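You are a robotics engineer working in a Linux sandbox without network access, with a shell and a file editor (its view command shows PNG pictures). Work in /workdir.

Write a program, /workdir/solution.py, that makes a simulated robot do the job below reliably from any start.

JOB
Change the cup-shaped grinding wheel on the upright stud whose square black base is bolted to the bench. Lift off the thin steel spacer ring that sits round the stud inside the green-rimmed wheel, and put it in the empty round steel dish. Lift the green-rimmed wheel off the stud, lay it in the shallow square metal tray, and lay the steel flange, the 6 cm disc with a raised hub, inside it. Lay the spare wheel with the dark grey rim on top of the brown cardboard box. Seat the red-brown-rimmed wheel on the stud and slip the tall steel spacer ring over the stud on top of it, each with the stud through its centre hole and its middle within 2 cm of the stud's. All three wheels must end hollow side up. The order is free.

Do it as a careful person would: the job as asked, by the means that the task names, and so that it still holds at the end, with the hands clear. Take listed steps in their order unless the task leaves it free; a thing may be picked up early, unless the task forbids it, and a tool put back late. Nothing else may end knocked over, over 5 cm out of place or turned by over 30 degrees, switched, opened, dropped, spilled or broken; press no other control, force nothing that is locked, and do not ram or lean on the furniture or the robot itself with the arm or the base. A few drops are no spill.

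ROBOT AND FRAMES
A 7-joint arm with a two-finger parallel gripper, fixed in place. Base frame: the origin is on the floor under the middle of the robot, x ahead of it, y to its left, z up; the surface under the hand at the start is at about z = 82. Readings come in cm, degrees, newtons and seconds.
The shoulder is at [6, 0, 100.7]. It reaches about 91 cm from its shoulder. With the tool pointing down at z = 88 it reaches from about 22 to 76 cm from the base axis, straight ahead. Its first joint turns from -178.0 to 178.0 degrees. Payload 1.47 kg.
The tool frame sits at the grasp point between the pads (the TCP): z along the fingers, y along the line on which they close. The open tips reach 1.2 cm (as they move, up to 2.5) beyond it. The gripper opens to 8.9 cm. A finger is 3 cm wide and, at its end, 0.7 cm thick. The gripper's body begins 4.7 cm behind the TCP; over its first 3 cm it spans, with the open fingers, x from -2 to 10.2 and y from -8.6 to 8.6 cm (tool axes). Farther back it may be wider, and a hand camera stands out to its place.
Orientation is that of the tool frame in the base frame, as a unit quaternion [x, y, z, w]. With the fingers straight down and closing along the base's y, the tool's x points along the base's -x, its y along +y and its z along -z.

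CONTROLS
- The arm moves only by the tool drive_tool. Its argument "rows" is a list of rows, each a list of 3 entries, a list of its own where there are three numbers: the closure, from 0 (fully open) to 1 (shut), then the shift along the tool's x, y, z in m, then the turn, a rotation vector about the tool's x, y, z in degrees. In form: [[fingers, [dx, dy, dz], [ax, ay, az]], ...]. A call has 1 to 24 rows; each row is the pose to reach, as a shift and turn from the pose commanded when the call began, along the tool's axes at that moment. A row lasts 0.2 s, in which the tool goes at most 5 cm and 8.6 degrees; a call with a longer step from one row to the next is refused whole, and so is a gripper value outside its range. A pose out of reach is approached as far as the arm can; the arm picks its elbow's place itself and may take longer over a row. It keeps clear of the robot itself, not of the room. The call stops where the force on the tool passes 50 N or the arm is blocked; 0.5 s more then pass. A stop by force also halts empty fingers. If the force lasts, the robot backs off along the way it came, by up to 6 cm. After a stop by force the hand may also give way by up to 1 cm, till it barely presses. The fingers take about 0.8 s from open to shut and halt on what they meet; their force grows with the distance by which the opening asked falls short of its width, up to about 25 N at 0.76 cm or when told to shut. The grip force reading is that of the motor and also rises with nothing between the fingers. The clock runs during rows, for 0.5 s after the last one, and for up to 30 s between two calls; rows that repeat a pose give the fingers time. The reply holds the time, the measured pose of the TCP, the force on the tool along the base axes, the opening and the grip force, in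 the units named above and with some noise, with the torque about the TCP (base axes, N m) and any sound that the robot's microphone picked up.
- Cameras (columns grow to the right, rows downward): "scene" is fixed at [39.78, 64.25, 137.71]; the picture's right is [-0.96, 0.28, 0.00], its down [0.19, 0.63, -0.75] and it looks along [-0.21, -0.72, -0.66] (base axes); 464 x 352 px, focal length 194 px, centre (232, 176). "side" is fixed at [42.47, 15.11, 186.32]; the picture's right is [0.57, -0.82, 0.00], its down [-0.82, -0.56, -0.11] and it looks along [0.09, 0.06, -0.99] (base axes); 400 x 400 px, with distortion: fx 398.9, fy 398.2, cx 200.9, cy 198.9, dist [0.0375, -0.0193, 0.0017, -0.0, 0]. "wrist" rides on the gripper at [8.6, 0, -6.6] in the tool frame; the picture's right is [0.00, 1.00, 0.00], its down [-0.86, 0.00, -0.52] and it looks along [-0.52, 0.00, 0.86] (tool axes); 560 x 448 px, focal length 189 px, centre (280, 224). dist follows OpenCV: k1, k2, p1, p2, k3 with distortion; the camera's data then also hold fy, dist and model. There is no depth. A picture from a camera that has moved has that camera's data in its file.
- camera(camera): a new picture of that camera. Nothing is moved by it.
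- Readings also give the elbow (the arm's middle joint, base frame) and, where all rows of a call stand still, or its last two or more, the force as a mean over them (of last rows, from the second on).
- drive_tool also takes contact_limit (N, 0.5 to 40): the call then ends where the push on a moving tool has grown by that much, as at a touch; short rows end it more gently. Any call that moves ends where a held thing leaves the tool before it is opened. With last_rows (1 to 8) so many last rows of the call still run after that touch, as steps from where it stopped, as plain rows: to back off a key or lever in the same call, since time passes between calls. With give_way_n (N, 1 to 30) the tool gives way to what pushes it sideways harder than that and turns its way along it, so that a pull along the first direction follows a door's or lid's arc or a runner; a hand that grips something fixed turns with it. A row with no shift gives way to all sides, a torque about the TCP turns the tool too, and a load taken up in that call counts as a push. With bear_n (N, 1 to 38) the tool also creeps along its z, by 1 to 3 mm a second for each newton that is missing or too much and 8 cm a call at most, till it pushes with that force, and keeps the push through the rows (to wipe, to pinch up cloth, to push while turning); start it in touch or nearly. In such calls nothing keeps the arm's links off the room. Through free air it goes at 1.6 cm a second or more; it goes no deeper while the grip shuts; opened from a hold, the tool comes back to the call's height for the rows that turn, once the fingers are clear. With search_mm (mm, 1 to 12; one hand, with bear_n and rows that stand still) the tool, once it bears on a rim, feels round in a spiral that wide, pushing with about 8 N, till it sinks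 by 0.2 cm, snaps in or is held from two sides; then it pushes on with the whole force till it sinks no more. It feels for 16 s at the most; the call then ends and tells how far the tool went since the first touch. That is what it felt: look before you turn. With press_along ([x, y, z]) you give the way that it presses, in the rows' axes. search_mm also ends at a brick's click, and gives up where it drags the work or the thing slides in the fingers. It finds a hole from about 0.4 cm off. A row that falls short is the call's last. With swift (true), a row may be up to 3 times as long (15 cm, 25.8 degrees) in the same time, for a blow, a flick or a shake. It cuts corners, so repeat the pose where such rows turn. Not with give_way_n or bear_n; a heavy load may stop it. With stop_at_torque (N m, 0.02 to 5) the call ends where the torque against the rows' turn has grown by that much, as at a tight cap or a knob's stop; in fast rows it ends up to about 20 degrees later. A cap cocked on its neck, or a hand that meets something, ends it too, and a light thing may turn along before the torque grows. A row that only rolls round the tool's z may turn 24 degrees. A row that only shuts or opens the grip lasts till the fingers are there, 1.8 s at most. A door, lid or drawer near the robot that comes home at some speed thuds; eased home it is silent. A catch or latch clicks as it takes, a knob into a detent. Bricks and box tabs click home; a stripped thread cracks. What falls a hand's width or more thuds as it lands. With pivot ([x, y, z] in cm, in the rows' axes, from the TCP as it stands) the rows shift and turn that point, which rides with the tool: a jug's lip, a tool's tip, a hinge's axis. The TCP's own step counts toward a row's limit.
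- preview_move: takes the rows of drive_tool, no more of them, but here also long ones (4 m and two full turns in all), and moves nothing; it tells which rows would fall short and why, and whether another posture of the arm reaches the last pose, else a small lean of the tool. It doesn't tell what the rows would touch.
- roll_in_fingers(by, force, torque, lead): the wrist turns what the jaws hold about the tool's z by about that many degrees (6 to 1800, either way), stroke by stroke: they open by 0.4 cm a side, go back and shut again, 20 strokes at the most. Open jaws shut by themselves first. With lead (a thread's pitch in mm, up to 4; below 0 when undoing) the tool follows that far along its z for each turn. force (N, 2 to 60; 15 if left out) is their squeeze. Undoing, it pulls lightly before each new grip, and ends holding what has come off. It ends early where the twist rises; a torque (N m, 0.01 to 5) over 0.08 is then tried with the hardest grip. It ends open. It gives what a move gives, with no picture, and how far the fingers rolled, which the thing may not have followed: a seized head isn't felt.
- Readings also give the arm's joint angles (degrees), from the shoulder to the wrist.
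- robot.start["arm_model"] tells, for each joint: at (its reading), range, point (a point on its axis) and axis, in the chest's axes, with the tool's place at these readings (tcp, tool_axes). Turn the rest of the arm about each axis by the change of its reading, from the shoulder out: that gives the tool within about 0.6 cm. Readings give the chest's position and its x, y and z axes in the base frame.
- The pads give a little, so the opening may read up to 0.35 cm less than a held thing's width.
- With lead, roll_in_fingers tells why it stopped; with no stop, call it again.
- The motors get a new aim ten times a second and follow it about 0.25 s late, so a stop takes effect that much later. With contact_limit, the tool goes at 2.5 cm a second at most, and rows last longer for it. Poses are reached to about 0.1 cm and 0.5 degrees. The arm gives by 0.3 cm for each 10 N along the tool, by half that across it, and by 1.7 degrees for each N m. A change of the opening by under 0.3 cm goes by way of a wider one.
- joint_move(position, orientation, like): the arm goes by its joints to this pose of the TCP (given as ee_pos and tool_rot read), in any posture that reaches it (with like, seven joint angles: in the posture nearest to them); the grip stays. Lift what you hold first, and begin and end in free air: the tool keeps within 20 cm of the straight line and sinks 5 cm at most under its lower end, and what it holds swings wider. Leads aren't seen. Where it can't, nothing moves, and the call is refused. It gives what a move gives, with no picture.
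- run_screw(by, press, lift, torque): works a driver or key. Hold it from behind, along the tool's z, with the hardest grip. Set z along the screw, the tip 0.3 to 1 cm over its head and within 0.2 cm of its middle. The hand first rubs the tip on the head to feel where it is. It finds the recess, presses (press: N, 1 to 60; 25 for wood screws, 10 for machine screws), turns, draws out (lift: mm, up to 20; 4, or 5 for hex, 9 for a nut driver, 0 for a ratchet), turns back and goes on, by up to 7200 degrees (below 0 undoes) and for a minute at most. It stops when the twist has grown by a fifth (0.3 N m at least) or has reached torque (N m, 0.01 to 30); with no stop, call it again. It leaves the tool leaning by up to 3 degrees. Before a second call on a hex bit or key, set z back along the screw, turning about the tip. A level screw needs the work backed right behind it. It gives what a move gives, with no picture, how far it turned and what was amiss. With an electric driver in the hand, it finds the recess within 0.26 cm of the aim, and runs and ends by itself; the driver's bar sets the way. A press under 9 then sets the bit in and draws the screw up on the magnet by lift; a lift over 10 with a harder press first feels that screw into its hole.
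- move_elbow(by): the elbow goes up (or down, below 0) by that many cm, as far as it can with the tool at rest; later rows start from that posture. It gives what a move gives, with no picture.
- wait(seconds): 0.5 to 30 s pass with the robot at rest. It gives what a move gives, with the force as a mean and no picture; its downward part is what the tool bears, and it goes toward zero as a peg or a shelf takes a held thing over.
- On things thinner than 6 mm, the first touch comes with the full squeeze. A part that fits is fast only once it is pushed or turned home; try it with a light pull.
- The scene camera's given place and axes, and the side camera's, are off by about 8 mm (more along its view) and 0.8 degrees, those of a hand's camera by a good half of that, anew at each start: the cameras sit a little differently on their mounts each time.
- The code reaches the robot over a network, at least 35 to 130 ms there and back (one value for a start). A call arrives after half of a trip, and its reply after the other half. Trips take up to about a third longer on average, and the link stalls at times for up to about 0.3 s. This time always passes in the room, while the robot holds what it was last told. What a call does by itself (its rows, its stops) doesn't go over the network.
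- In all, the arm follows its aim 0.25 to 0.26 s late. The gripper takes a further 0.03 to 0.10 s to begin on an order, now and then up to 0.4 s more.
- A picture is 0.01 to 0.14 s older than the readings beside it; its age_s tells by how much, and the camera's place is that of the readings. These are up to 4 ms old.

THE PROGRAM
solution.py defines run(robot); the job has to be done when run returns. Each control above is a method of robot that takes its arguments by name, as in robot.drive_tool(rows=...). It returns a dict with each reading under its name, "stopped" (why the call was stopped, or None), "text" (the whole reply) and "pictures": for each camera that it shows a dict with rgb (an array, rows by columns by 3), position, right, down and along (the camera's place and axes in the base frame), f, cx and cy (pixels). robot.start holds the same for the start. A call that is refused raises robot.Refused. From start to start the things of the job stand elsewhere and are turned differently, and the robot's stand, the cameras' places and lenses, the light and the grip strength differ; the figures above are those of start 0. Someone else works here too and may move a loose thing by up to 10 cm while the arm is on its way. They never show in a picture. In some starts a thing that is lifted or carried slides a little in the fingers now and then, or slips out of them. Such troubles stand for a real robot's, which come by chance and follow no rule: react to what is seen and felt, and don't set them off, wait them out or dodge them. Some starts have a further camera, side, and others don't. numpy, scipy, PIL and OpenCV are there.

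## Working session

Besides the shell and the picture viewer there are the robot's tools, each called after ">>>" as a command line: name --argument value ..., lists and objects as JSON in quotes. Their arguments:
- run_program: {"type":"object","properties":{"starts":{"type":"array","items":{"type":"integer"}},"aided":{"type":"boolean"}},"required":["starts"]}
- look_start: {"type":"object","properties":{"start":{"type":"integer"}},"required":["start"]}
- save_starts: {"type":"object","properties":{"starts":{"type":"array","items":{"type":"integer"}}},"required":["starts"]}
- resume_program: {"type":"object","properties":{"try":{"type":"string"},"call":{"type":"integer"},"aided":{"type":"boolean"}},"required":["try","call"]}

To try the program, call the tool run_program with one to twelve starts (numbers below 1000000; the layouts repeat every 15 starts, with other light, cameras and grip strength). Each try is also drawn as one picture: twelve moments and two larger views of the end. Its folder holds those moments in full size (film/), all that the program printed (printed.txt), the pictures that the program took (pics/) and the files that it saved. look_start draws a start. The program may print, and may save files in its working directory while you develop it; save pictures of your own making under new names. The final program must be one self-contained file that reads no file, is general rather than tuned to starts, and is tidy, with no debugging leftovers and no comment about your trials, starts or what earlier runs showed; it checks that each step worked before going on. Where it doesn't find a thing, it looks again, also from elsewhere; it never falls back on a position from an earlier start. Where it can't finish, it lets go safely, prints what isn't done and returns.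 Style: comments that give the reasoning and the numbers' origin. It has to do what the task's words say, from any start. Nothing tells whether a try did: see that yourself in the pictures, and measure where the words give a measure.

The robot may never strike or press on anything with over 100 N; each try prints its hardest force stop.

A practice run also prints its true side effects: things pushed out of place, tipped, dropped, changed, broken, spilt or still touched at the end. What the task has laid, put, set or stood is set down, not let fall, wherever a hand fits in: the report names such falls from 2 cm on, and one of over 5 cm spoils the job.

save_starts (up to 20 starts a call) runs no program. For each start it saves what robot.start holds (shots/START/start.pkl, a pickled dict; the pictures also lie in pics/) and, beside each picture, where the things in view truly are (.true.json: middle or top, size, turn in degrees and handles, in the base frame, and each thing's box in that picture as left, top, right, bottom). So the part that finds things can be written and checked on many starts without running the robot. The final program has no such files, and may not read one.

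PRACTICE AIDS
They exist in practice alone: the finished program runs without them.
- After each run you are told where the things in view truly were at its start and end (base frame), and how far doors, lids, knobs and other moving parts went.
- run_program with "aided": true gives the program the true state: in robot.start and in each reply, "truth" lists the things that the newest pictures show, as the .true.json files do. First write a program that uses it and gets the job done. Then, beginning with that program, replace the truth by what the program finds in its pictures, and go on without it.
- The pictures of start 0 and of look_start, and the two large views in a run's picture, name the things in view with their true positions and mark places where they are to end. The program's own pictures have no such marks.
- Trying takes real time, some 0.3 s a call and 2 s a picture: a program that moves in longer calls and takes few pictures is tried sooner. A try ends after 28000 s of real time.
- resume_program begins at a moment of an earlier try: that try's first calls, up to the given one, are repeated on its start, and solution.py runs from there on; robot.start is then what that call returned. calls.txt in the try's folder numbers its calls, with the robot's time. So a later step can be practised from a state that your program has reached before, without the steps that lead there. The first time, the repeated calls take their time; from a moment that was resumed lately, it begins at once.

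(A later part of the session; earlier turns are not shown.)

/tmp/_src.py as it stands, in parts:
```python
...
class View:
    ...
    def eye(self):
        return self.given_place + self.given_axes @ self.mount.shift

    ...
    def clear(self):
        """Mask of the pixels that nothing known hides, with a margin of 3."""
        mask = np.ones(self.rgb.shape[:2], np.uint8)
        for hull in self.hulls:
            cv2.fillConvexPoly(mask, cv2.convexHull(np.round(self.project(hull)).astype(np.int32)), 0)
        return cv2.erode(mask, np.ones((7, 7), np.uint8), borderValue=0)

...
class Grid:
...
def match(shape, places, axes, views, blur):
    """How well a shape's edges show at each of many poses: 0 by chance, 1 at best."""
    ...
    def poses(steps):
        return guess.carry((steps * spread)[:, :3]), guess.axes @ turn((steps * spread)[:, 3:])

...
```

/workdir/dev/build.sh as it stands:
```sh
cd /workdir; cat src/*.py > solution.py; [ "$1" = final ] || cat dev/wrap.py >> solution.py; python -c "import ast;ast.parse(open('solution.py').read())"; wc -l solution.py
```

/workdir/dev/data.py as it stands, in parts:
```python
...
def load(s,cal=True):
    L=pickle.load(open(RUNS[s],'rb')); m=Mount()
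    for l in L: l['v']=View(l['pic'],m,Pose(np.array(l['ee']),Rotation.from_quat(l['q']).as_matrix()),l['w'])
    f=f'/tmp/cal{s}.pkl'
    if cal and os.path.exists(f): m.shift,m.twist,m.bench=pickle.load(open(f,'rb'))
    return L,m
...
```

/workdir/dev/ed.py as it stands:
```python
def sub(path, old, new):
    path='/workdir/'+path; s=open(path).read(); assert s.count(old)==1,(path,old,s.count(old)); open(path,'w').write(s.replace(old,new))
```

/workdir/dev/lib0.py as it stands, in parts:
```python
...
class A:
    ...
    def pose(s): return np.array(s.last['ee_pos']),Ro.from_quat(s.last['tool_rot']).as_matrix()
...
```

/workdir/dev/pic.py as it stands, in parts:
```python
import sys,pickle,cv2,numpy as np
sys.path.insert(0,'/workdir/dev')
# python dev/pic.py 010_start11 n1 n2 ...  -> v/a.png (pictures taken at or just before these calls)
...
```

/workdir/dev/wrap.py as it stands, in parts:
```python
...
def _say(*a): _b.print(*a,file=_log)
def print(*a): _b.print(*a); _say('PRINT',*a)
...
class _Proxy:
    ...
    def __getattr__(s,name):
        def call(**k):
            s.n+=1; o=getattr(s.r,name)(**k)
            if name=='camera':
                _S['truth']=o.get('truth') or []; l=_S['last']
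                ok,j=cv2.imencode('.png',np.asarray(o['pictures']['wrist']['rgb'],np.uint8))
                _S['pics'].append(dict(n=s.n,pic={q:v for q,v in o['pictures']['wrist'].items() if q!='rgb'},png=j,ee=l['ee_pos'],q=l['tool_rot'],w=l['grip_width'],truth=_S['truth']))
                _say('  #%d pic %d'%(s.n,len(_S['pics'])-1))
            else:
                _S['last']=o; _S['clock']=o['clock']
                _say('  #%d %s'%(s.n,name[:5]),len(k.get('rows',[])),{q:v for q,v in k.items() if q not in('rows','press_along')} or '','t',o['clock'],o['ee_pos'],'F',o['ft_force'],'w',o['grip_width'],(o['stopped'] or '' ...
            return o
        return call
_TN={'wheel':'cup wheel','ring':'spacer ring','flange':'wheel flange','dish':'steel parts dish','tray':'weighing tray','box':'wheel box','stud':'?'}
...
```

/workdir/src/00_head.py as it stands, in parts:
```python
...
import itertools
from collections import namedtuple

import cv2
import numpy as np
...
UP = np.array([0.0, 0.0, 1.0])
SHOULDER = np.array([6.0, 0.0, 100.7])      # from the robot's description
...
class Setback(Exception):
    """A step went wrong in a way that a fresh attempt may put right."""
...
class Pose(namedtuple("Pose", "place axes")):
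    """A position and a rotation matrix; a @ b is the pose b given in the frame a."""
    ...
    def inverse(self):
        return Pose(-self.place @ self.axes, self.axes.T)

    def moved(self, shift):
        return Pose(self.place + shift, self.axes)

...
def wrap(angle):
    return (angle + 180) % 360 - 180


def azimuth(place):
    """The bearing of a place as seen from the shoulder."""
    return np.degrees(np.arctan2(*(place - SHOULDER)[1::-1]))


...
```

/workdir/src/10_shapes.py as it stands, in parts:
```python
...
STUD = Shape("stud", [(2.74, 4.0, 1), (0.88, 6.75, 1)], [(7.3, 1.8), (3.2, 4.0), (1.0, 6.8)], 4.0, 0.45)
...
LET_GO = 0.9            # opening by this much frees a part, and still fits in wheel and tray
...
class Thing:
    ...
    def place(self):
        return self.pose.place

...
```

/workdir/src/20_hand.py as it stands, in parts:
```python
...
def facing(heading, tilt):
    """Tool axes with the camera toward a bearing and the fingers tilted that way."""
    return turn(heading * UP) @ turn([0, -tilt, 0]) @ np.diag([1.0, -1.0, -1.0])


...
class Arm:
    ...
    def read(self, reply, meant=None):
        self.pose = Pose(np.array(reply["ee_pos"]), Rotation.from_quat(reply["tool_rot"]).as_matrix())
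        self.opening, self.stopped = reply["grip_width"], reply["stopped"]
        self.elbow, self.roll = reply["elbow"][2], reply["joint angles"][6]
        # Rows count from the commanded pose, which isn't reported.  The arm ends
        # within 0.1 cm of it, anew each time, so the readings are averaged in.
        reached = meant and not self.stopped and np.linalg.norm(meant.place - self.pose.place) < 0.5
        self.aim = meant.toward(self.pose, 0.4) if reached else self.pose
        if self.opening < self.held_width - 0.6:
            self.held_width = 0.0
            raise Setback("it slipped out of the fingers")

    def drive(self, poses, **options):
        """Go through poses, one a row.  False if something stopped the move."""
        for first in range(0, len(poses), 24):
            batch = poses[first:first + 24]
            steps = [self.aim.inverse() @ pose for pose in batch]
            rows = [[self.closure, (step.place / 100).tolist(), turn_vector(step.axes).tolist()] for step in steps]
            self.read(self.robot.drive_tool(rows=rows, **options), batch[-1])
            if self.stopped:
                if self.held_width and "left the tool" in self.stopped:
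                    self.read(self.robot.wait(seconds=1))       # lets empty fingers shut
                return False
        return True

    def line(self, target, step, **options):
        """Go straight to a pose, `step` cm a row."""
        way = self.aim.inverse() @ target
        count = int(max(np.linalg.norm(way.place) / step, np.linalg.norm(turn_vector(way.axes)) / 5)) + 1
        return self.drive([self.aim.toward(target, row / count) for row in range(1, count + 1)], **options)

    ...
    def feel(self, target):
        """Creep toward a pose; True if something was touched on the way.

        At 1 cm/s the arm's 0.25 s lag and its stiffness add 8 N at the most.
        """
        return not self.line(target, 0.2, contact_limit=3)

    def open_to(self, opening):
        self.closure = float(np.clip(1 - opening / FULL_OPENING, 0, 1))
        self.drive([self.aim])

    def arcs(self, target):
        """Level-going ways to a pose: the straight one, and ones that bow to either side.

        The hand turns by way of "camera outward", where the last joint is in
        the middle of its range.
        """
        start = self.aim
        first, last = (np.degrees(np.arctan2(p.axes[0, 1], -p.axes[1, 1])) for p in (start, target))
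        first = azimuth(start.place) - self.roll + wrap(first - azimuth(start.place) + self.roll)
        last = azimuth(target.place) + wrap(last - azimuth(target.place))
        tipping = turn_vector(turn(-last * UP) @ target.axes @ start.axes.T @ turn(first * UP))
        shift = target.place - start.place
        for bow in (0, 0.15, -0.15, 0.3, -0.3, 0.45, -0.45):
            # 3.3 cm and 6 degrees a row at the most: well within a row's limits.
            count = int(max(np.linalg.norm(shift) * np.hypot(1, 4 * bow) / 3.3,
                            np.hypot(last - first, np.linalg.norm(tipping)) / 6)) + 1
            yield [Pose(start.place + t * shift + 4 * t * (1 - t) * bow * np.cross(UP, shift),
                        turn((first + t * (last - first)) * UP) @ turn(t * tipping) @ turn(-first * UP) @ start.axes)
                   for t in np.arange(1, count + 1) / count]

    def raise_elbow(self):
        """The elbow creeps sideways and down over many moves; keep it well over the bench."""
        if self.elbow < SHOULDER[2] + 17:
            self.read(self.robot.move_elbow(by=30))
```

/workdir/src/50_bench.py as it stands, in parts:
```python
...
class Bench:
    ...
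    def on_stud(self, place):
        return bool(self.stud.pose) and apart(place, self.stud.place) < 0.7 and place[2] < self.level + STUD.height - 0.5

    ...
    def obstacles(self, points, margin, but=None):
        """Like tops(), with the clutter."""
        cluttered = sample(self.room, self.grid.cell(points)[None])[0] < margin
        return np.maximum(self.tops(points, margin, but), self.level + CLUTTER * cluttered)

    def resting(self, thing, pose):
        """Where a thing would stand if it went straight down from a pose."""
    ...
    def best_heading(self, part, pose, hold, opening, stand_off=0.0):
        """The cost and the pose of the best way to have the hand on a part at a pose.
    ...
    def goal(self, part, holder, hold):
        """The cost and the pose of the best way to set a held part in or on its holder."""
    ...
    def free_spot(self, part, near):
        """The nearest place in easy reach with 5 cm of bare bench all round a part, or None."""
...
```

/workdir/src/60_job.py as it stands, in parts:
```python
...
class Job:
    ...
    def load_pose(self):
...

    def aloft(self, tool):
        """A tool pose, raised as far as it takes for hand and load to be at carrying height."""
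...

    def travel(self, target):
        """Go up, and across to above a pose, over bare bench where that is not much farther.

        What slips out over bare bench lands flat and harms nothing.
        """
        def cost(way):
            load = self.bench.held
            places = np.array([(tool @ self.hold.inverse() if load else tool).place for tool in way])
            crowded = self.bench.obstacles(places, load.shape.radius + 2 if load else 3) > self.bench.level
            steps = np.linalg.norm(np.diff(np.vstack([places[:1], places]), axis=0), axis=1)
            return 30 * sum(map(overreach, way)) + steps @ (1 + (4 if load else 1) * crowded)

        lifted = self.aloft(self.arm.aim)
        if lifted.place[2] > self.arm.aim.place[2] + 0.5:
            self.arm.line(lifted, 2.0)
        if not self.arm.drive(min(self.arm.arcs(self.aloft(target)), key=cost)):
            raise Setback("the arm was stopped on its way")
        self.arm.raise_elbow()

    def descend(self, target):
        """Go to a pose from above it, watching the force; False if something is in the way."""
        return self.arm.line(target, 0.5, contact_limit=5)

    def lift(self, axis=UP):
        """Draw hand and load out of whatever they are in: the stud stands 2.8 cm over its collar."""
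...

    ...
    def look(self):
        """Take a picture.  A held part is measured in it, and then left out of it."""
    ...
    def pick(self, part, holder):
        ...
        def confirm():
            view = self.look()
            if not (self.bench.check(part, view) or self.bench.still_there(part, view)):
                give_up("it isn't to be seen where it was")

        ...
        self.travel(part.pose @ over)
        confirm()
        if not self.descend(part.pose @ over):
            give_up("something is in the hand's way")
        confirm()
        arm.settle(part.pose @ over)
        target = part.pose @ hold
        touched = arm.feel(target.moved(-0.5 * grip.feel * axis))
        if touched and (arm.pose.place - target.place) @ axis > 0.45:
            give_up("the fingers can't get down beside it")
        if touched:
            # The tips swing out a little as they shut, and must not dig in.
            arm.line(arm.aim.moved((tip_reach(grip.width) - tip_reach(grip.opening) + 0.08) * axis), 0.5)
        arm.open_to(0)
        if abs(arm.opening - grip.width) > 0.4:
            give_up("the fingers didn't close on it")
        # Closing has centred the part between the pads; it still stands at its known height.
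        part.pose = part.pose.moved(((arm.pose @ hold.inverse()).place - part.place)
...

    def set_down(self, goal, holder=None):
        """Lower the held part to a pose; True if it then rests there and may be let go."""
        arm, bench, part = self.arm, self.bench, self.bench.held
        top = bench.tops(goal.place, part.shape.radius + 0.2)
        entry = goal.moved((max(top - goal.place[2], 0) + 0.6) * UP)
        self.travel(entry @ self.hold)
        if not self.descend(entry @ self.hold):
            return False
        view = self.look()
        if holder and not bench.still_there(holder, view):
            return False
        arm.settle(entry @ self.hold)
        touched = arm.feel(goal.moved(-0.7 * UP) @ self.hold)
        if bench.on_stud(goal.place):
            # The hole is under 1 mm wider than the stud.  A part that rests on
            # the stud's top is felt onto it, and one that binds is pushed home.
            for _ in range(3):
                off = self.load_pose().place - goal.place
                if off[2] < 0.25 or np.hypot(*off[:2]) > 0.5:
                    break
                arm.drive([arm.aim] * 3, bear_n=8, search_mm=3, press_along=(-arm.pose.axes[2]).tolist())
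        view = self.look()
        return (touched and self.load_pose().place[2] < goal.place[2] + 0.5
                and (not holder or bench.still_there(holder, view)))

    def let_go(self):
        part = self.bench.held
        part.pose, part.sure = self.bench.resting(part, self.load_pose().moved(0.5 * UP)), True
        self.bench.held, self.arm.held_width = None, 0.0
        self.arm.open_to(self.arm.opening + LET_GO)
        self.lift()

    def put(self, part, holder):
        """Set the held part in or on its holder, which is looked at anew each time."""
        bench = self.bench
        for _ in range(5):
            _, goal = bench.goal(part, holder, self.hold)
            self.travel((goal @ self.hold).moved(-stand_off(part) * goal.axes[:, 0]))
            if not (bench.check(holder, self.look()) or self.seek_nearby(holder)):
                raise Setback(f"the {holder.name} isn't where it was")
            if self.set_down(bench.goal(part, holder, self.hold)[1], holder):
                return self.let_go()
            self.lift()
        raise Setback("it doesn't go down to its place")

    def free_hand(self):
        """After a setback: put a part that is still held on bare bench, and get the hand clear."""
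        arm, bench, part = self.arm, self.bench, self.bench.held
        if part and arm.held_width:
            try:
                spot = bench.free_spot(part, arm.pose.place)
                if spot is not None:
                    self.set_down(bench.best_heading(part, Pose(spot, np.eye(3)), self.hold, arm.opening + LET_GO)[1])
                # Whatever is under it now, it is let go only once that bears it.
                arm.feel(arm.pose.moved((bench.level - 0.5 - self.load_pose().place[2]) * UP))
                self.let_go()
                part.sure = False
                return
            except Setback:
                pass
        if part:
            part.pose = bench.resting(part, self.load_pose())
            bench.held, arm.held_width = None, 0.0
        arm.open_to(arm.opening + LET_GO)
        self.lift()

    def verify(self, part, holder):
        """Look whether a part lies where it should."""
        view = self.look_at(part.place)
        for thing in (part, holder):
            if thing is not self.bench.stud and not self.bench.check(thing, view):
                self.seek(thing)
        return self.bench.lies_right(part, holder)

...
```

```bash
cd /workdir && show(){ awk "/#$2 /,/#$3 /" runs/$1/log.txt | grep "#   dev\|drive\|move_" | grep -A1 "drive\|move_" | grep -v "^--" | sed 's/F \[.*//; s/#   dev//' | paste -s -d' \n' | cut -c1-200; echo; }; awk '/#204 /,/#292 /' runs/012_start17/log.txt | grep -A1 "drive\|move_" | grep "dev\|move_" | cut -c1-120 | awk 'NR<6 || NR>24'; echo;  awk '/#100 /,/#147 /' runs/012_start8/log.txt | grep -A1 "drive\|move_" | grep "dev\|move_" | cut -c1-120; python - <<'EOF'
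import pickle
s=pickle.load(open('/workdir/shots/0/start.pkl','rb'))
print(s['arm_model'])
EOF
```

```text
  #   dev [-0.01 -0.02 -0.01] [ 0.04 -0.05 -0.01] elbow 119.39 [ 175.   60. -157.  123.   36.  104.  -54.]
  #   dev [-0.07 -0.03 -0.04] [ 0.13  0.05 -0.08] elbow 120.97 [ 174.   56. -158.  116.   36.  108.  -53.]
  #   dev [-0.1  -0.02 -0.04] [0.35 0.34 0.08] elbow 123.08 [ 140.  -35. -123.   90.  -30.   72.   23.]
  #   dev [-0.06 -0.   -0.13] [-0.34  0.35  0.31] elbow 121.87 [ 142.  -38. -127.   94.  -33.   65.   25.]
  #   dev [0.07 0.05 0.03] [-0.   -0.34 -0.27] elbow 121.77 [ 141.  -37. -127.   95.  -33.   64.   25.]
  #246 move_ 0 {'by': 30} t 399.6 [67.31, 27.35, 95.29] F [0.2, 0.6, -2.5] w 1.06 
  #   dev [-0.05  0.15  0.17] [-0.    0.1   0.05] elbow 111.0 [175. -68. -98.  52. -68.  97.  -4.]
  #   dev [-0.06  0.01 -0.01] [-0.11 -0.12  0.05] elbow 111.13 [175. -68. -98.  52. -68.  97.  -4.]
  #   dev [0.03 0.01 0.  ] [0. 0. 0.] elbow 109.96 [ 172.  -70. -100.   59.  -70.   92.   -1.]
  #   dev [ 0.03  0.02 -0.01] [0. 0. 0.] elbow 111.25 [174. -68. -99.  54. -69.  96.  -3.]
  #   dev [-0.04  0.01 -0.06] [0. 0. 0.] elbow 111.42 [175. -67. -99.  53. -68.  96.  -3.]
  #   dev [ 0.07  0.1  -0.02] [-0.4  -0.35  0.17] elbow 117.2 [151. -57. -89.  79. -63.  88.  31.]
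  #259 move_ 0 {'by': 30} t 419.5 [64.37, 22.39, 101.99] F [0.7, -0.1, 0.2] w 0.01 
  #   dev [-0.67 -2.4   1.26] [0.13 0.31 0.68] elbow 110.71 [176. -70. -91.  59. -80.  90.  39.]
  #263 move_ 0 {'by': 30} t 424.7 [67.8, 34.17, 95.48] F [-0.1, -0.9, 0.1] w 4.99 
  #   dev [-0.49 -1.9   6.01] [0.04 0.42 0.32] elbow 109.59 [176. -72. -92.  60. -81.  89.  40.]
  #   dev [-0.41 -1.74  5.15] [ 0.39 -0.11 -0.12] elbow 108.23 [175. -75. -88.  61. -86.  90.  42.]
  #   dev [-0.23 -1.71  4.73] [ 0.39 -0.11 -0.12] elbow 108.46 [176. -75. -88.  60. -86.  89.  42.]
  #   dev [-0.25 -1.47  3.38] [ 0.39 -0.11 -0.12] elbow 108.34 [175. -74. -92.  62. -83.  86.  42.]
  #   dev [-0.07 -1.    3.6 ] [ 0.36 -0.08 -0.54] elbow 107.2 [176. -78. -89.  61. -88.  88.  43.]
  #   dev [ 0.02 -1.24  3.88] [ 0.32 -0.11 -0.58] elbow 106.86 [176. -78. -89.  62. -88.  87.  43.]
  #   dev [-0.01  0.   -0.03] [0.11 0.01 0.01] elbow 106.86 [176. -78. -89.  62. -88.  87.  43.]
  #   dev [ 0.    0.   -0.01] [0.07 0.01 0.01] elbow 106.86 [176. -78. -89.  62. -88.  87.  43.]
  #   dev [-0.19 -0.22 -1.28] [-0.07 -0.01 -0.01] elbow 108.71 [176. -74. -92.  61. -84.  87.  42.]
  #   dev [ 0.09 -0.07 -2.88] [ 0.48 -0.05 -0.07] elbow 108.5 [175. -74. -92.  61. -83.  87.  42.]
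  #   dev [-0.17 -0.87 -1.63] [  0.32  -0.07 -26.96] elbow 108.4 [176. -75. -90.  59. -81.  87.  22.]
  #279 move_ 0 {'by': 30} t 443.5 [68.51, 35.53, 92.41] F [0.7, 0.2, 0.4] w 5.06 
  #   dev [-0.09 -0.33  0.53] [ 0.15 -0.09 -2.84] elbow 106.86 [175. -78. -93.  58. -77.  82.  -4.]
  #   dev [-0.16 -0.25  0.29] [ 0.19 -0.12 -1.82] elbow 106.46 [175. -78. -93.  58. -77.  82.  -5.]
  #   dev [-0.09 -0.3   0.17] [ 0.17 -0.16 -1.41] elbow 106.48 [175. -78. -93.  58. -77.  82.  -6.]
  #   dev [-0.07 -0.29  0.07] [ 0.18 -0.05 -0.88] elbow 106.48 [175. -78. -93.  58. -77.  82.  -6.]
  #   dev [ 0.   -0.09  0.08] [ 0.17 -0.09 -0.47] elbow 104.74 [175. -82. -92.  59. -81.  81.  -6.]
  #   dev [-0.01 -0.04  0.06] [ 0.16 -0.16 -0.23] elbow 104.74 [175. -82. -92.  59. -81.  81.  -6.]
  #   dev [ 0.05 -0.12 -2.67] [ 0.03 -0.   -0.03] elbow 105.1 [175. -81. -91.  58. -80.  82.  -6.]
  #   dev [-0.03 -0.07 -8.08] [ 0.23 -0.1  -0.41] elbow 105.59 [175. -80. -91.  58. -80.  82.  -6.]

  #   dev [0.11 0.05 0.09] [ 0.01 -0.11 -0.  ] elbow 128.96 [  8.   8.   3. 121.  -0.  51.   0.]
  #   dev [ 0.11  0.01 -0.04] [-0.    0.05  0.  ] elbow 129.51 [  8.   4.   3. 116.   0.  60.   0.]
  #   dev [-0.12  0.04  0.16] [-0.22  0.01  0.14] elbow 128.18 [ 20.  13.  14. 104.  -3.  63.   2.]
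  #   dev [-0.01  0.08 -0.09] [0.1  0.04 0.01] elbow 126.56 [21. 20. 14. 96. -5. 65.  3.]
  #   dev [-0.   -0.07 -0.14] [ 0.24 -0.04  0.01] elbow 125.5 [ 21.  24.  13. 102.  -6.  54.   4.]
  #   dev [ 0.07 -0.02 -0.  ] [ 0.24 -0.03  0.01] elbow 125.45 [ 21.  24.  13. 102.  -6.  54.   4.]
  #   dev [ 0.   -0.05  0.01] [-0.05 -0.09 -0.  ] elbow 125.38 [ 21.  24.  13. 103.  -6.  53.   4.]
  #   dev [0.06 0.1  0.07] [-0.03 -0.05 -0.  ] elbow 126.18 [ 21.  22.  13. 100.  -6.  58.   4.]
  #   dev [-0.11  0.06  0.06] [-0.05  0.08  0.  ] elbow 126.43 [21. 20. 14. 97. -5. 64.  3.]
  #   dev [-0.16 -0.24  0.14] [-0.29 -0.01 -0.07] elbow 130.37 [ 18.  -5.  14. 121.   1.  54.  -1.]
  #   dev [-0.06  0.28  0.26] [-0.34  0.01  0.07] elbow 130.24 [ -1.  -1.  -7. 123.  -0.  58.  -5.]
  #   dev [ 0.24  0.08 -0.24] [0.12 0.34 0.18] elbow 129.68 [ -1.   4.  -7. 127.   1.  50.  -6.]
  #   dev [ 0.02 -0.01 -0.03] [ 0.11 -0.35  0.18] elbow 129.84 [ -1.   3.  -7. 128.   1.  49.  -6.]
  #   dev [ 0.04 -0.01 -0.06] [ 0.11 -0.35 -0.28] elbow 129.39 [ -1.   6.  -7. 129.   1.  44.  -6.]
  #   dev [ 0.03  0.   -0.03] [ 0.18 -0.21 -0.17] elbow 129.39 [ -1.   6.  -7. 129.   2.  44.  -7.]
  #   dev [-0.03 -0.02 -0.04] [-0.12  0.11 -0.1 ] elbow 129.55 [ -1.   3.  -7. 127.   0.  50.  -6.]
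  #   dev [ 0.12  0.04 -0.04] [-0.07  0.07 -0.06] elbow 130.0 [ -1.  -2.  -7. 121.  -0.  60.  -5.]
  #   dev [-0.13  0.03 -0.15] [ 0.01 -0.1   0.43] elbow 123.94 [19. 28.  3. 82. -2. 70. 31.]
  #   dev [-0.06  0.03  0.08] [-0.18  0.13 -0.  ] elbow 117.96 [17. 45.  2. 54. -2. 80. 28.]
  #   dev [ 0.04 -0.07  0.03] [-0.17  0.13 -0.12] elbow 117.96 [17. 45.  2. 58. -2. 77. 28.]
  #   dev [-0.01 -0.07 -0.02] [ 0.24  0.26 -0.11] elbow 117.93 [17. 44.  2. 58. -2. 76. 28.]
  #   dev [-0.38  0.05 -0.71] [ 0.81 -1.83 -4.74] elbow 119.5 [16. 40.  2. 72.  0. 64. 32.]
  #   dev [-0.02  0.01  0.01] [-0.15  0.09 -0.11] elbow 119.35 [17. 41.  2. 72.  0. 64. 32.]
  #   dev [-0.18 -0.45 -0.93] [-0.55  0.93 -0.29] elbow 119.72 [16. 40.  1. 69.  0. 69. 32.]
  #   dev [ 0.05 -0.7   0.07] [-0.56  0.07 -0.14] elbow 120.07 [16. 39.  1. 66. -0. 72. 32.]
  #   dev [-0.01  0.3   0.18] [ 0.12  0.11 -0.16] elbow 125.96 [15. 22.  8. 83. -3. 66.  2.]
{'at': [67.1, -1.69, 0.35, 93.78, 0.01, 87.9, -112.52], 'range': [[-175.0, 175.0], [-116.0, 118.0], [-175.0, 175.0], [-3.0, 181.0], [-175.0, 175.0], [-95.0, 178.0], [-175.0, 175.0]], 'point': [[6.0, 0.0, 0.0], [6.0, 0.0, 0.0], [5.66, -0.8, 29.29], [7.68, 4.05, 29.44], [20.91, 35.92, 35.94], [20.91, 35.92, 35.94], [23.82, 42.94, 26.24]], 'axis': [[0.0, 0.0, 1.0], [-0.9212, 0.3891, 0.0], [-0.0115, -0.0272, 0.9996], [-0.9236, 0.3834, -0.0002], [0.3832, 0.923, -0.0364], [-0.9236, 0.3834, 0.0001], [0.0, 0.0002, -1.0]], 'slides': [False, False, False, False, False, False, False], 'tcp': [23.82, 42.95, 11.26], 'tool_axes': [[-1.0, 0.0004, 0.0], [0.0004, 1.0, 0.0002], [0.0, 0.0002, -1.0]]}
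```

```bash
cd /workdir && python - <<'EOF'
import re,glob,numpy as np
for f in sorted(glob.glob('runs/01[0-2]_*/log.txt')):
    J=[];n=0
    for l in open(f):
        m=re.match(r'  #(\d+) ',l)
        if m: n=int(m.group(1))
        m=re.match(r'  #   dev .* elbow ([\d.]+) \[(.*)\]',l)
        if m: J.append([n,float(m.group(1))]+[float(x) for x in m.group(2).split()])
    J=np.array(J); a=abs(J[:,4])
    print(f.split('/')[1],'j3 max %d'%a.max(),'>45: %d'%(a>45).sum(),'>70: %d'%(a>70).sum(),'first>45',J[a>45][:1,[0,2,3,4]],'j7 %d'%abs(J[:,8]).max(),'j6 %d..%d'%(J[:,7].min(),J[:,7].max()),'j4 %d..%d'%(J[:,5].min(),J[:,5].max()),'elbow %d'%J[:,1].min())
EOF
awk '/#163 /,/#206 /' runs/012_start17/log.txt | grep -A1 "drive\|move_" | grep "dev\|move_" | sed 's/.*elbow//' | cut -c1-60
```

```text
010_start1 j3 max 68 >45: 2 >70: 0 first>45 [[ 34. -27. -34.  62.]] j7 134 j6 31..106 j4 45..166 elbow 114
010_start11 j3 max 71 >45: 6 >70: 1 first>45 [[ 18. -37.  37.  46.]] j7 118 j6 32..98 j4 50..165 elbow 114
010_start4 j3 max 80 >45: 22 >70: 7 first>45 [[  1. -96. -41.  49.]] j7 138 j6 31..111 j4 50..162 elbow 100
010_start9 j3 max 160 >45: 113 >70: 113 first>45 [[ 36.  52. -30. -98.]] j7 138 j6 31..101 j4 49..144 elbow 110
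011_start0 j3 max 36 >45: 0 >70: 0 first>45 [] j7 113 j6 30..99 j4 50..172 elbow 110
011_start10 j3 max 67 >45: 7 >70: 0 first>45 [[ 81.  62. -80. -67.]] j7 116 j6 30..101 j4 49..161 elbow 107
011_start11 j3 max 94 >45: 14 >70: 2 first>45 [[ 18. -36.  36.  46.]] j7 118 j6 31..98 j4 47..165 elbow 113
011_start12 j3 max 50 >45: 2 >70: 0 first>45 [[ 5.  2. -7. 46.]] j7 154 j6 31..98 j4 49..168 elbow 111
011_start13 j3 max 42 >45: 0 >70: 0 first>45 [] j7 143 j6 32..110 j4 50..172 elbow 111
011_start14 j3 max 76 >45: 3 >70: 1 first>45 [[  4. -26. -16.  69.]] j7 149 j6 32..99 j4 48..159 elbow 115
011_start3 j3 max 45 >45: 0 >70: 0 first>45 [] j7 121 j6 31..101 j4 50..163 elbow 114
011_start5 j3 max 160 >45: 94 >70: 93 first>45 [[ 12. -99. -68.  64.]] j7 126 j6 0..141 j4 46..154 elbow 99
011_start6 j3 max 40 >45: 0 >70: 0 first>45 [] j7 124 j6 32..100 j4 50..161 elbow 115
011_start7 j3 max 35 >45: 0 >70: 0 first>45 [] j7 153 j6 31..98 j4 48..167 elbow 114
011_start8 j3 max 88 >45: 4 >70: 2 first>45 [[ 4. -3. -8. 50.]] j7 130 j6 31..101 j4 46..174 elbow 112
012_start15 j3 max 70 >45: 7 >70: 0 first>45 [[ 5.  1. -6. 47.]] j7 137 j6 31..99 j4 48..172 elbow 110
012_start16 j3 max 68 >45: 5 >70: 0 first>45 [[  5. -14. -10.  60.]] j7 141 j6 30..98 j4 49..166 elbow 115
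012_start17 j3 max 162 >45: 201 >70: 148 first>45 [[ 46. -10. -28.  64.]] j7 139 j6 31..142 j4 47..164 elbow 100
012_start18 j3 max 38 >45: 0 >70: 0 first>45 [] j7 143 j6 31..103 j4 50..163 elbow 114
012_start19 j3 max 48 >45: 4 >70: 0 first>45 [[ 5.  2. -7. 46.]] j7 125 j6 31..100 j4 48..162 elbow 115
012_start8 j3 max 53 >45: 8 >70: 0 first>45 [[ 5. -3. -8. 50.]] j7 130 j6 31..101 j4 38..173 elbow 111
 130.36 [ 134.    1. -137.  115.   43.   72. -108.]
 104.29 [ 113.   93. -162.  125.   73.  141.  -68.]
  #166 move_ 0 {'by': 30} t 265.5 [22.61, 28.55, 114.46] F [
 100.31 [  98.   99. -141.  106.  101.  113.  -20.]
  #170 move_ 0 {'by': 30} t 270.5 [44.87, 40.63, 110.04] F [
 115.56 [ 103.   69. -150.  117.   46.  123.  -83.]
  #174 move_ 0 {'by': 30} t 275.6 [32.39, 9.47, 115.87] F [-
 116.57 [  84.   62. -112.  109.   91.   81.  -64.]
  #178 move_ 0 {'by': 30} t 282.6 [63.79, 15.01, 109.43] F [
 121.21 [ 136.   56. -162.  136.   24.   75.  -23.]
 129.73 [ 117.    2. -146.   99.   10.   71.  -34.]
 126.62 [ 101.   39. -160.  129.   21.   58.  -16.]
 118.71 [  98.   62. -158.  121.   24.  107.  -12.]
 122.56 [  76.   44. -106.   99.   49.   64.  -14.]
 121.97 [ 133.   51. -133.  119.   54.   74.  -38.]
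 120.06 [ 168.   59. -162.  121.   26.  112.  -66.]
 119.39 [ 175.   60. -157.  122.   36.  104.  -54.]
 119.39 [ 175.   60. -157.  123.   36.  104.  -54.]
```

```bash
cd /workdir && python - <<'EOF'
import sys; sys.path.insert(0,'/workdir/dev')
from ed import sub
sub('src/00_head.py','from collections import namedtuple\n','from collections import namedtuple\nfrom contextlib import suppress\n')
sub('src/20_hand.py','''        self.elbow, self.roll = reply["elbow"][2], reply["joint angles"][6]
''','''        self.elbow, self.joints = reply["elbow"][2], reply["joint angles"]
''')
sub('src/20_hand.py','''        first = azimuth(start.place) - self.roll + wrap(first - azimuth(start.place) + self.roll)
''','''        by_joint = azimuth(start.place) - self.joints[6]
        first = by_joint + wrap(first - by_joint)
''')
sub('src/20_hand.py','''"""Go through poses, one a row.  False if something stopped the move."""''','''"""Go through poses, one a row.  False if the move was stopped or fell short."""''')
sub('src/20_hand.py','''                return False
        return True
''','''                return False
        return np.linalg.norm(poses[-1].place - self.pose.place) < 0.8
''')
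sub('src/20_hand.py','''        return not self.line(target, 0.2, contact_limit=3)
''','''        self.line(target, 0.2, contact_limit=3)
        return bool(self.stopped)

    def feel_for_hole(self):
        """Bear straight down and feel round in a spiral until the load sinks."""
        self.read(self.robot.drive_tool(rows=[[self.closure, [0, 0, 0], [0, 0, 0]]] * 3, bear_n=8, search_mm=3,
                                        press_along=(-self.pose.axes[2]).tolist()))
''')
sub('src/20_hand.py','''            self.read(self.robot.move_elbow(by=30))
''','''            self.read(self.robot.move_elbow(by=30))

    def untwist(self):
        """Take up the plain posture at this pose: elbow over the shoulder, no link rolled."""
        with suppress(self.robot.Refused):
            self.read(self.robot.joint_move(
                position=self.pose.place.tolist(), orientation=Rotation.from_matrix(self.pose.axes).as_quat().tolist(),
                like=[float(azimuth(self.pose.place)), 0, 0, 120, 0, 60, 0]))
''')
s=open('/workdir/src/60_job.py').read()
a=s.index('    def travel(self, target):'); b=s.index('    def descend(self')
s=s[:a]+'''    def cross(self, target):
        """Go up, and across to above a pose, over bare bench where that is not much farther.

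        What slips out over bare bench lands flat and harms nothing.
        """
        def cost(way):
            load = self.bench.held
            places = np.array([(tool @ self.hold.inverse() if load else tool).place for tool in way])
            crowded = self.bench.obstacles(places, load.shape.radius + 2 if load else 3) > self.bench.level
            steps = np.linalg.norm(np.diff(np.vstack([places[:1], places]), axis=0), axis=1)
            return 30 * sum(map(overreach, way)) + steps @ (1 + (4 if load else 1) * crowded)

        arm = self.arm
        lifted = self.aloft(arm.aim)
        if lifted.place[2] > arm.aim.place[2] + 0.5 and not any(arm.line(lifted, 2.0) for _ in range(3)):
            raise Setback("the hand can't rise")
        arm.drive(min(arm.arcs(self.aloft(target)), key=cost))
        if arm.stopped:
            raise Setback("the arm was stopped on its way")
        arm.raise_elbow()

    def travel(self, target):
        """Like cross(), but a twisted arm is first put right if the hand is empty.

        Where the upper arm stands upright the first and third joints can turn
        against each other, and would in the end run into their limits.  Undoing
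        that may dip the hand by 5 cm, so it is done higher than any bottle.
        """
        if abs(self.arm.joints[2]) > 70 and not self.bench.held:
            axes = facing(np.clip(azimuth(self.arm.pose.place), -10, 30), 0)
            self.cross(Pose(np.r_[SHOULDER[:2], self.bench.level + 35] + 42 * axes[:, 0], axes))
            self.arm.untwist()
        self.cross(target)

'''+s[b:]
a=s.index('        if bench.on_stud(goal.place):\n            # The hole'); b=s.index('        view = self.look()\n        return (touched')
s=s[:a]+'''        if bench.on_stud(goal.place):
            self.thread_on(goal)
'''+s[b:]
s=s.replace('''    def set_down(self, goal, holder=None):''','''    def thread_on(self, goal):
        """Get the held part from its first touch of the stud down to its seat.

        The hole is under 1 mm wider than the stud, about as much as the arm's
        scatter.  Once the part is on, further feeling would only cock it.
        """
        arm, entered = self.arm, self.bench.level + STUD.height - 0.8
        for _ in range(2):
            if self.load_pose().place[2] > entered:
                arm.feel_for_hole()
        for _ in range(2):
            height = self.load_pose().place[2]
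            if goal.place[2] + 0.2 < height <= entered:
                arm.line(arm.aim.moved((goal.place[2] - height) * UP), 0.2, contact_limit=8)

    def set_down(self, goal, holder=None):''')
a=s.index('    def let_go(self):'); b=s.index('    def put(self')
s=s[:a]+'''    def let_go(self):
        """Open, draw the hand out, and shut it there to be sure that it is empty."""
        arm, part, low = self.arm, self.bench.held, self.arm.pose
        if part:
            part.pose = self.bench.resting(part, self.load_pose().moved(0.5 * UP))
        self.bench.held, arm.held_width = None, 0.0
        for extra in (1, 2, 3):
            arm.open_to(arm.opening + extra * LET_GO)
            if not self.lift():
                continue
            arm.open_to(0)
            if arm.opening < 0.5:
                break
            arm.feel(low)

'''+s[b:]
s=s.replace('''                return self.let_go()
''','''                self.let_go()
                return
''')
a=s.index('    def free_hand(self):'); b=s.index('    def verify(self')
s=s[:a]+'''    def free_hand(self):
        """After a setback: put a part that is still held on bare bench, and get the hand clear."""
        arm, bench, part = self.arm, self.bench, self.bench.held
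        with suppress(Setback):
            spot = bench.free_spot(part, arm.pose.place) if arm.held_width else None
            if spot is not None:
                self.set_down(bench.best_heading(part, Pose(spot, np.eye(3)), self.hold, arm.opening + LET_GO)[1])
        with suppress(Setback):
            if arm.held_width:      # whatever is under it now, it is let go only once that bears it
                arm.feel(arm.pose.moved((bench.level - 0.5 - self.load_pose().place[2]) * UP))
        self.let_go()

'''+s[b:]
open('/workdir/src/60_job.py','w').write(s)
sub('src/60_job.py','''        if touched and (arm.pose.place - target.place) @ axis > 0.45:
''','''        if (arm.pose.place - target.place) @ axis > 0.45:
''')
sub('dev/wrap.py',"(o['stopped'] or '')[:70])","(o['stopped'] or '')[:70])\n                if 'search_mm' in k or name=='joint_move': _say('  #   text',o['text'].replace('\\n',' | '))")
EOF
sed -n '/def pick/,/def thread_on/p' src/60_job.py
```

```text
    def pick(self, part, holder):
        """Grip a part in a way that also suits its holder, and lift it free."""
        arm, grip = self.arm, part.grip
        hold = self.bench.plan_hold(part, holder)
        axis = part.pose.axes[:, 2]
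        over = Pose(hold.place + (part.shape.height - grip.low + 0.8) * UP, hold.axes)

        def give_up(reason):
            part.blocked.append(Pose(part.place, arm.pose.axes))
            raise Setback(reason)

        def confirm():
            view = self.look()
            if not (self.bench.check(part, view) or self.bench.still_there(part, view)):
                give_up("it isn't to be seen where it was")

        arm.closure = 1 - grip.opening / FULL_OPENING
        self.travel(part.pose @ over)
        confirm()
        if not self.descend(part.pose @ over):
            give_up("something is in the hand's way")
        confirm()
        arm.settle(part.pose @ over)
        target = part.pose @ hold
        touched = arm.feel(target.moved(-0.5 * grip.feel * axis))
        if (arm.pose.place - target.place) @ axis > 0.45:
            give_up("the fingers can't get down beside it")
        if touched:
            # The tips swing out a little as they shut, and must not dig in.
            arm.line(arm.aim.moved((tip_reach(grip.width) - tip_reach(grip.opening) + 0.08) * axis), 0.5)
        arm.open_to(0)
        if abs(arm.opening - grip.width) > 0.4:
            give_up("the fingers didn't close on it")
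        # Closing has centred the part between the pads; it still stands at its known height.
        part.pose = part.pose.moved(((arm.pose @ hold.inverse()).place - part.place)
                                    @ part.pose.axes[:, 1] * part.pose.axes[:, 1])
        self.hold = self.first_hold = part.pose.inverse() @ arm.pose
        self.bench.held, arm.held_width, part.sure = part, arm.opening, False
        if not self.lift(axis):
            raise Setback("it doesn't come free")

    def thread_on(self, goal):
```

```bash
cd /workdir && sh dev/build.sh
```

```text
1285 solution.py
```

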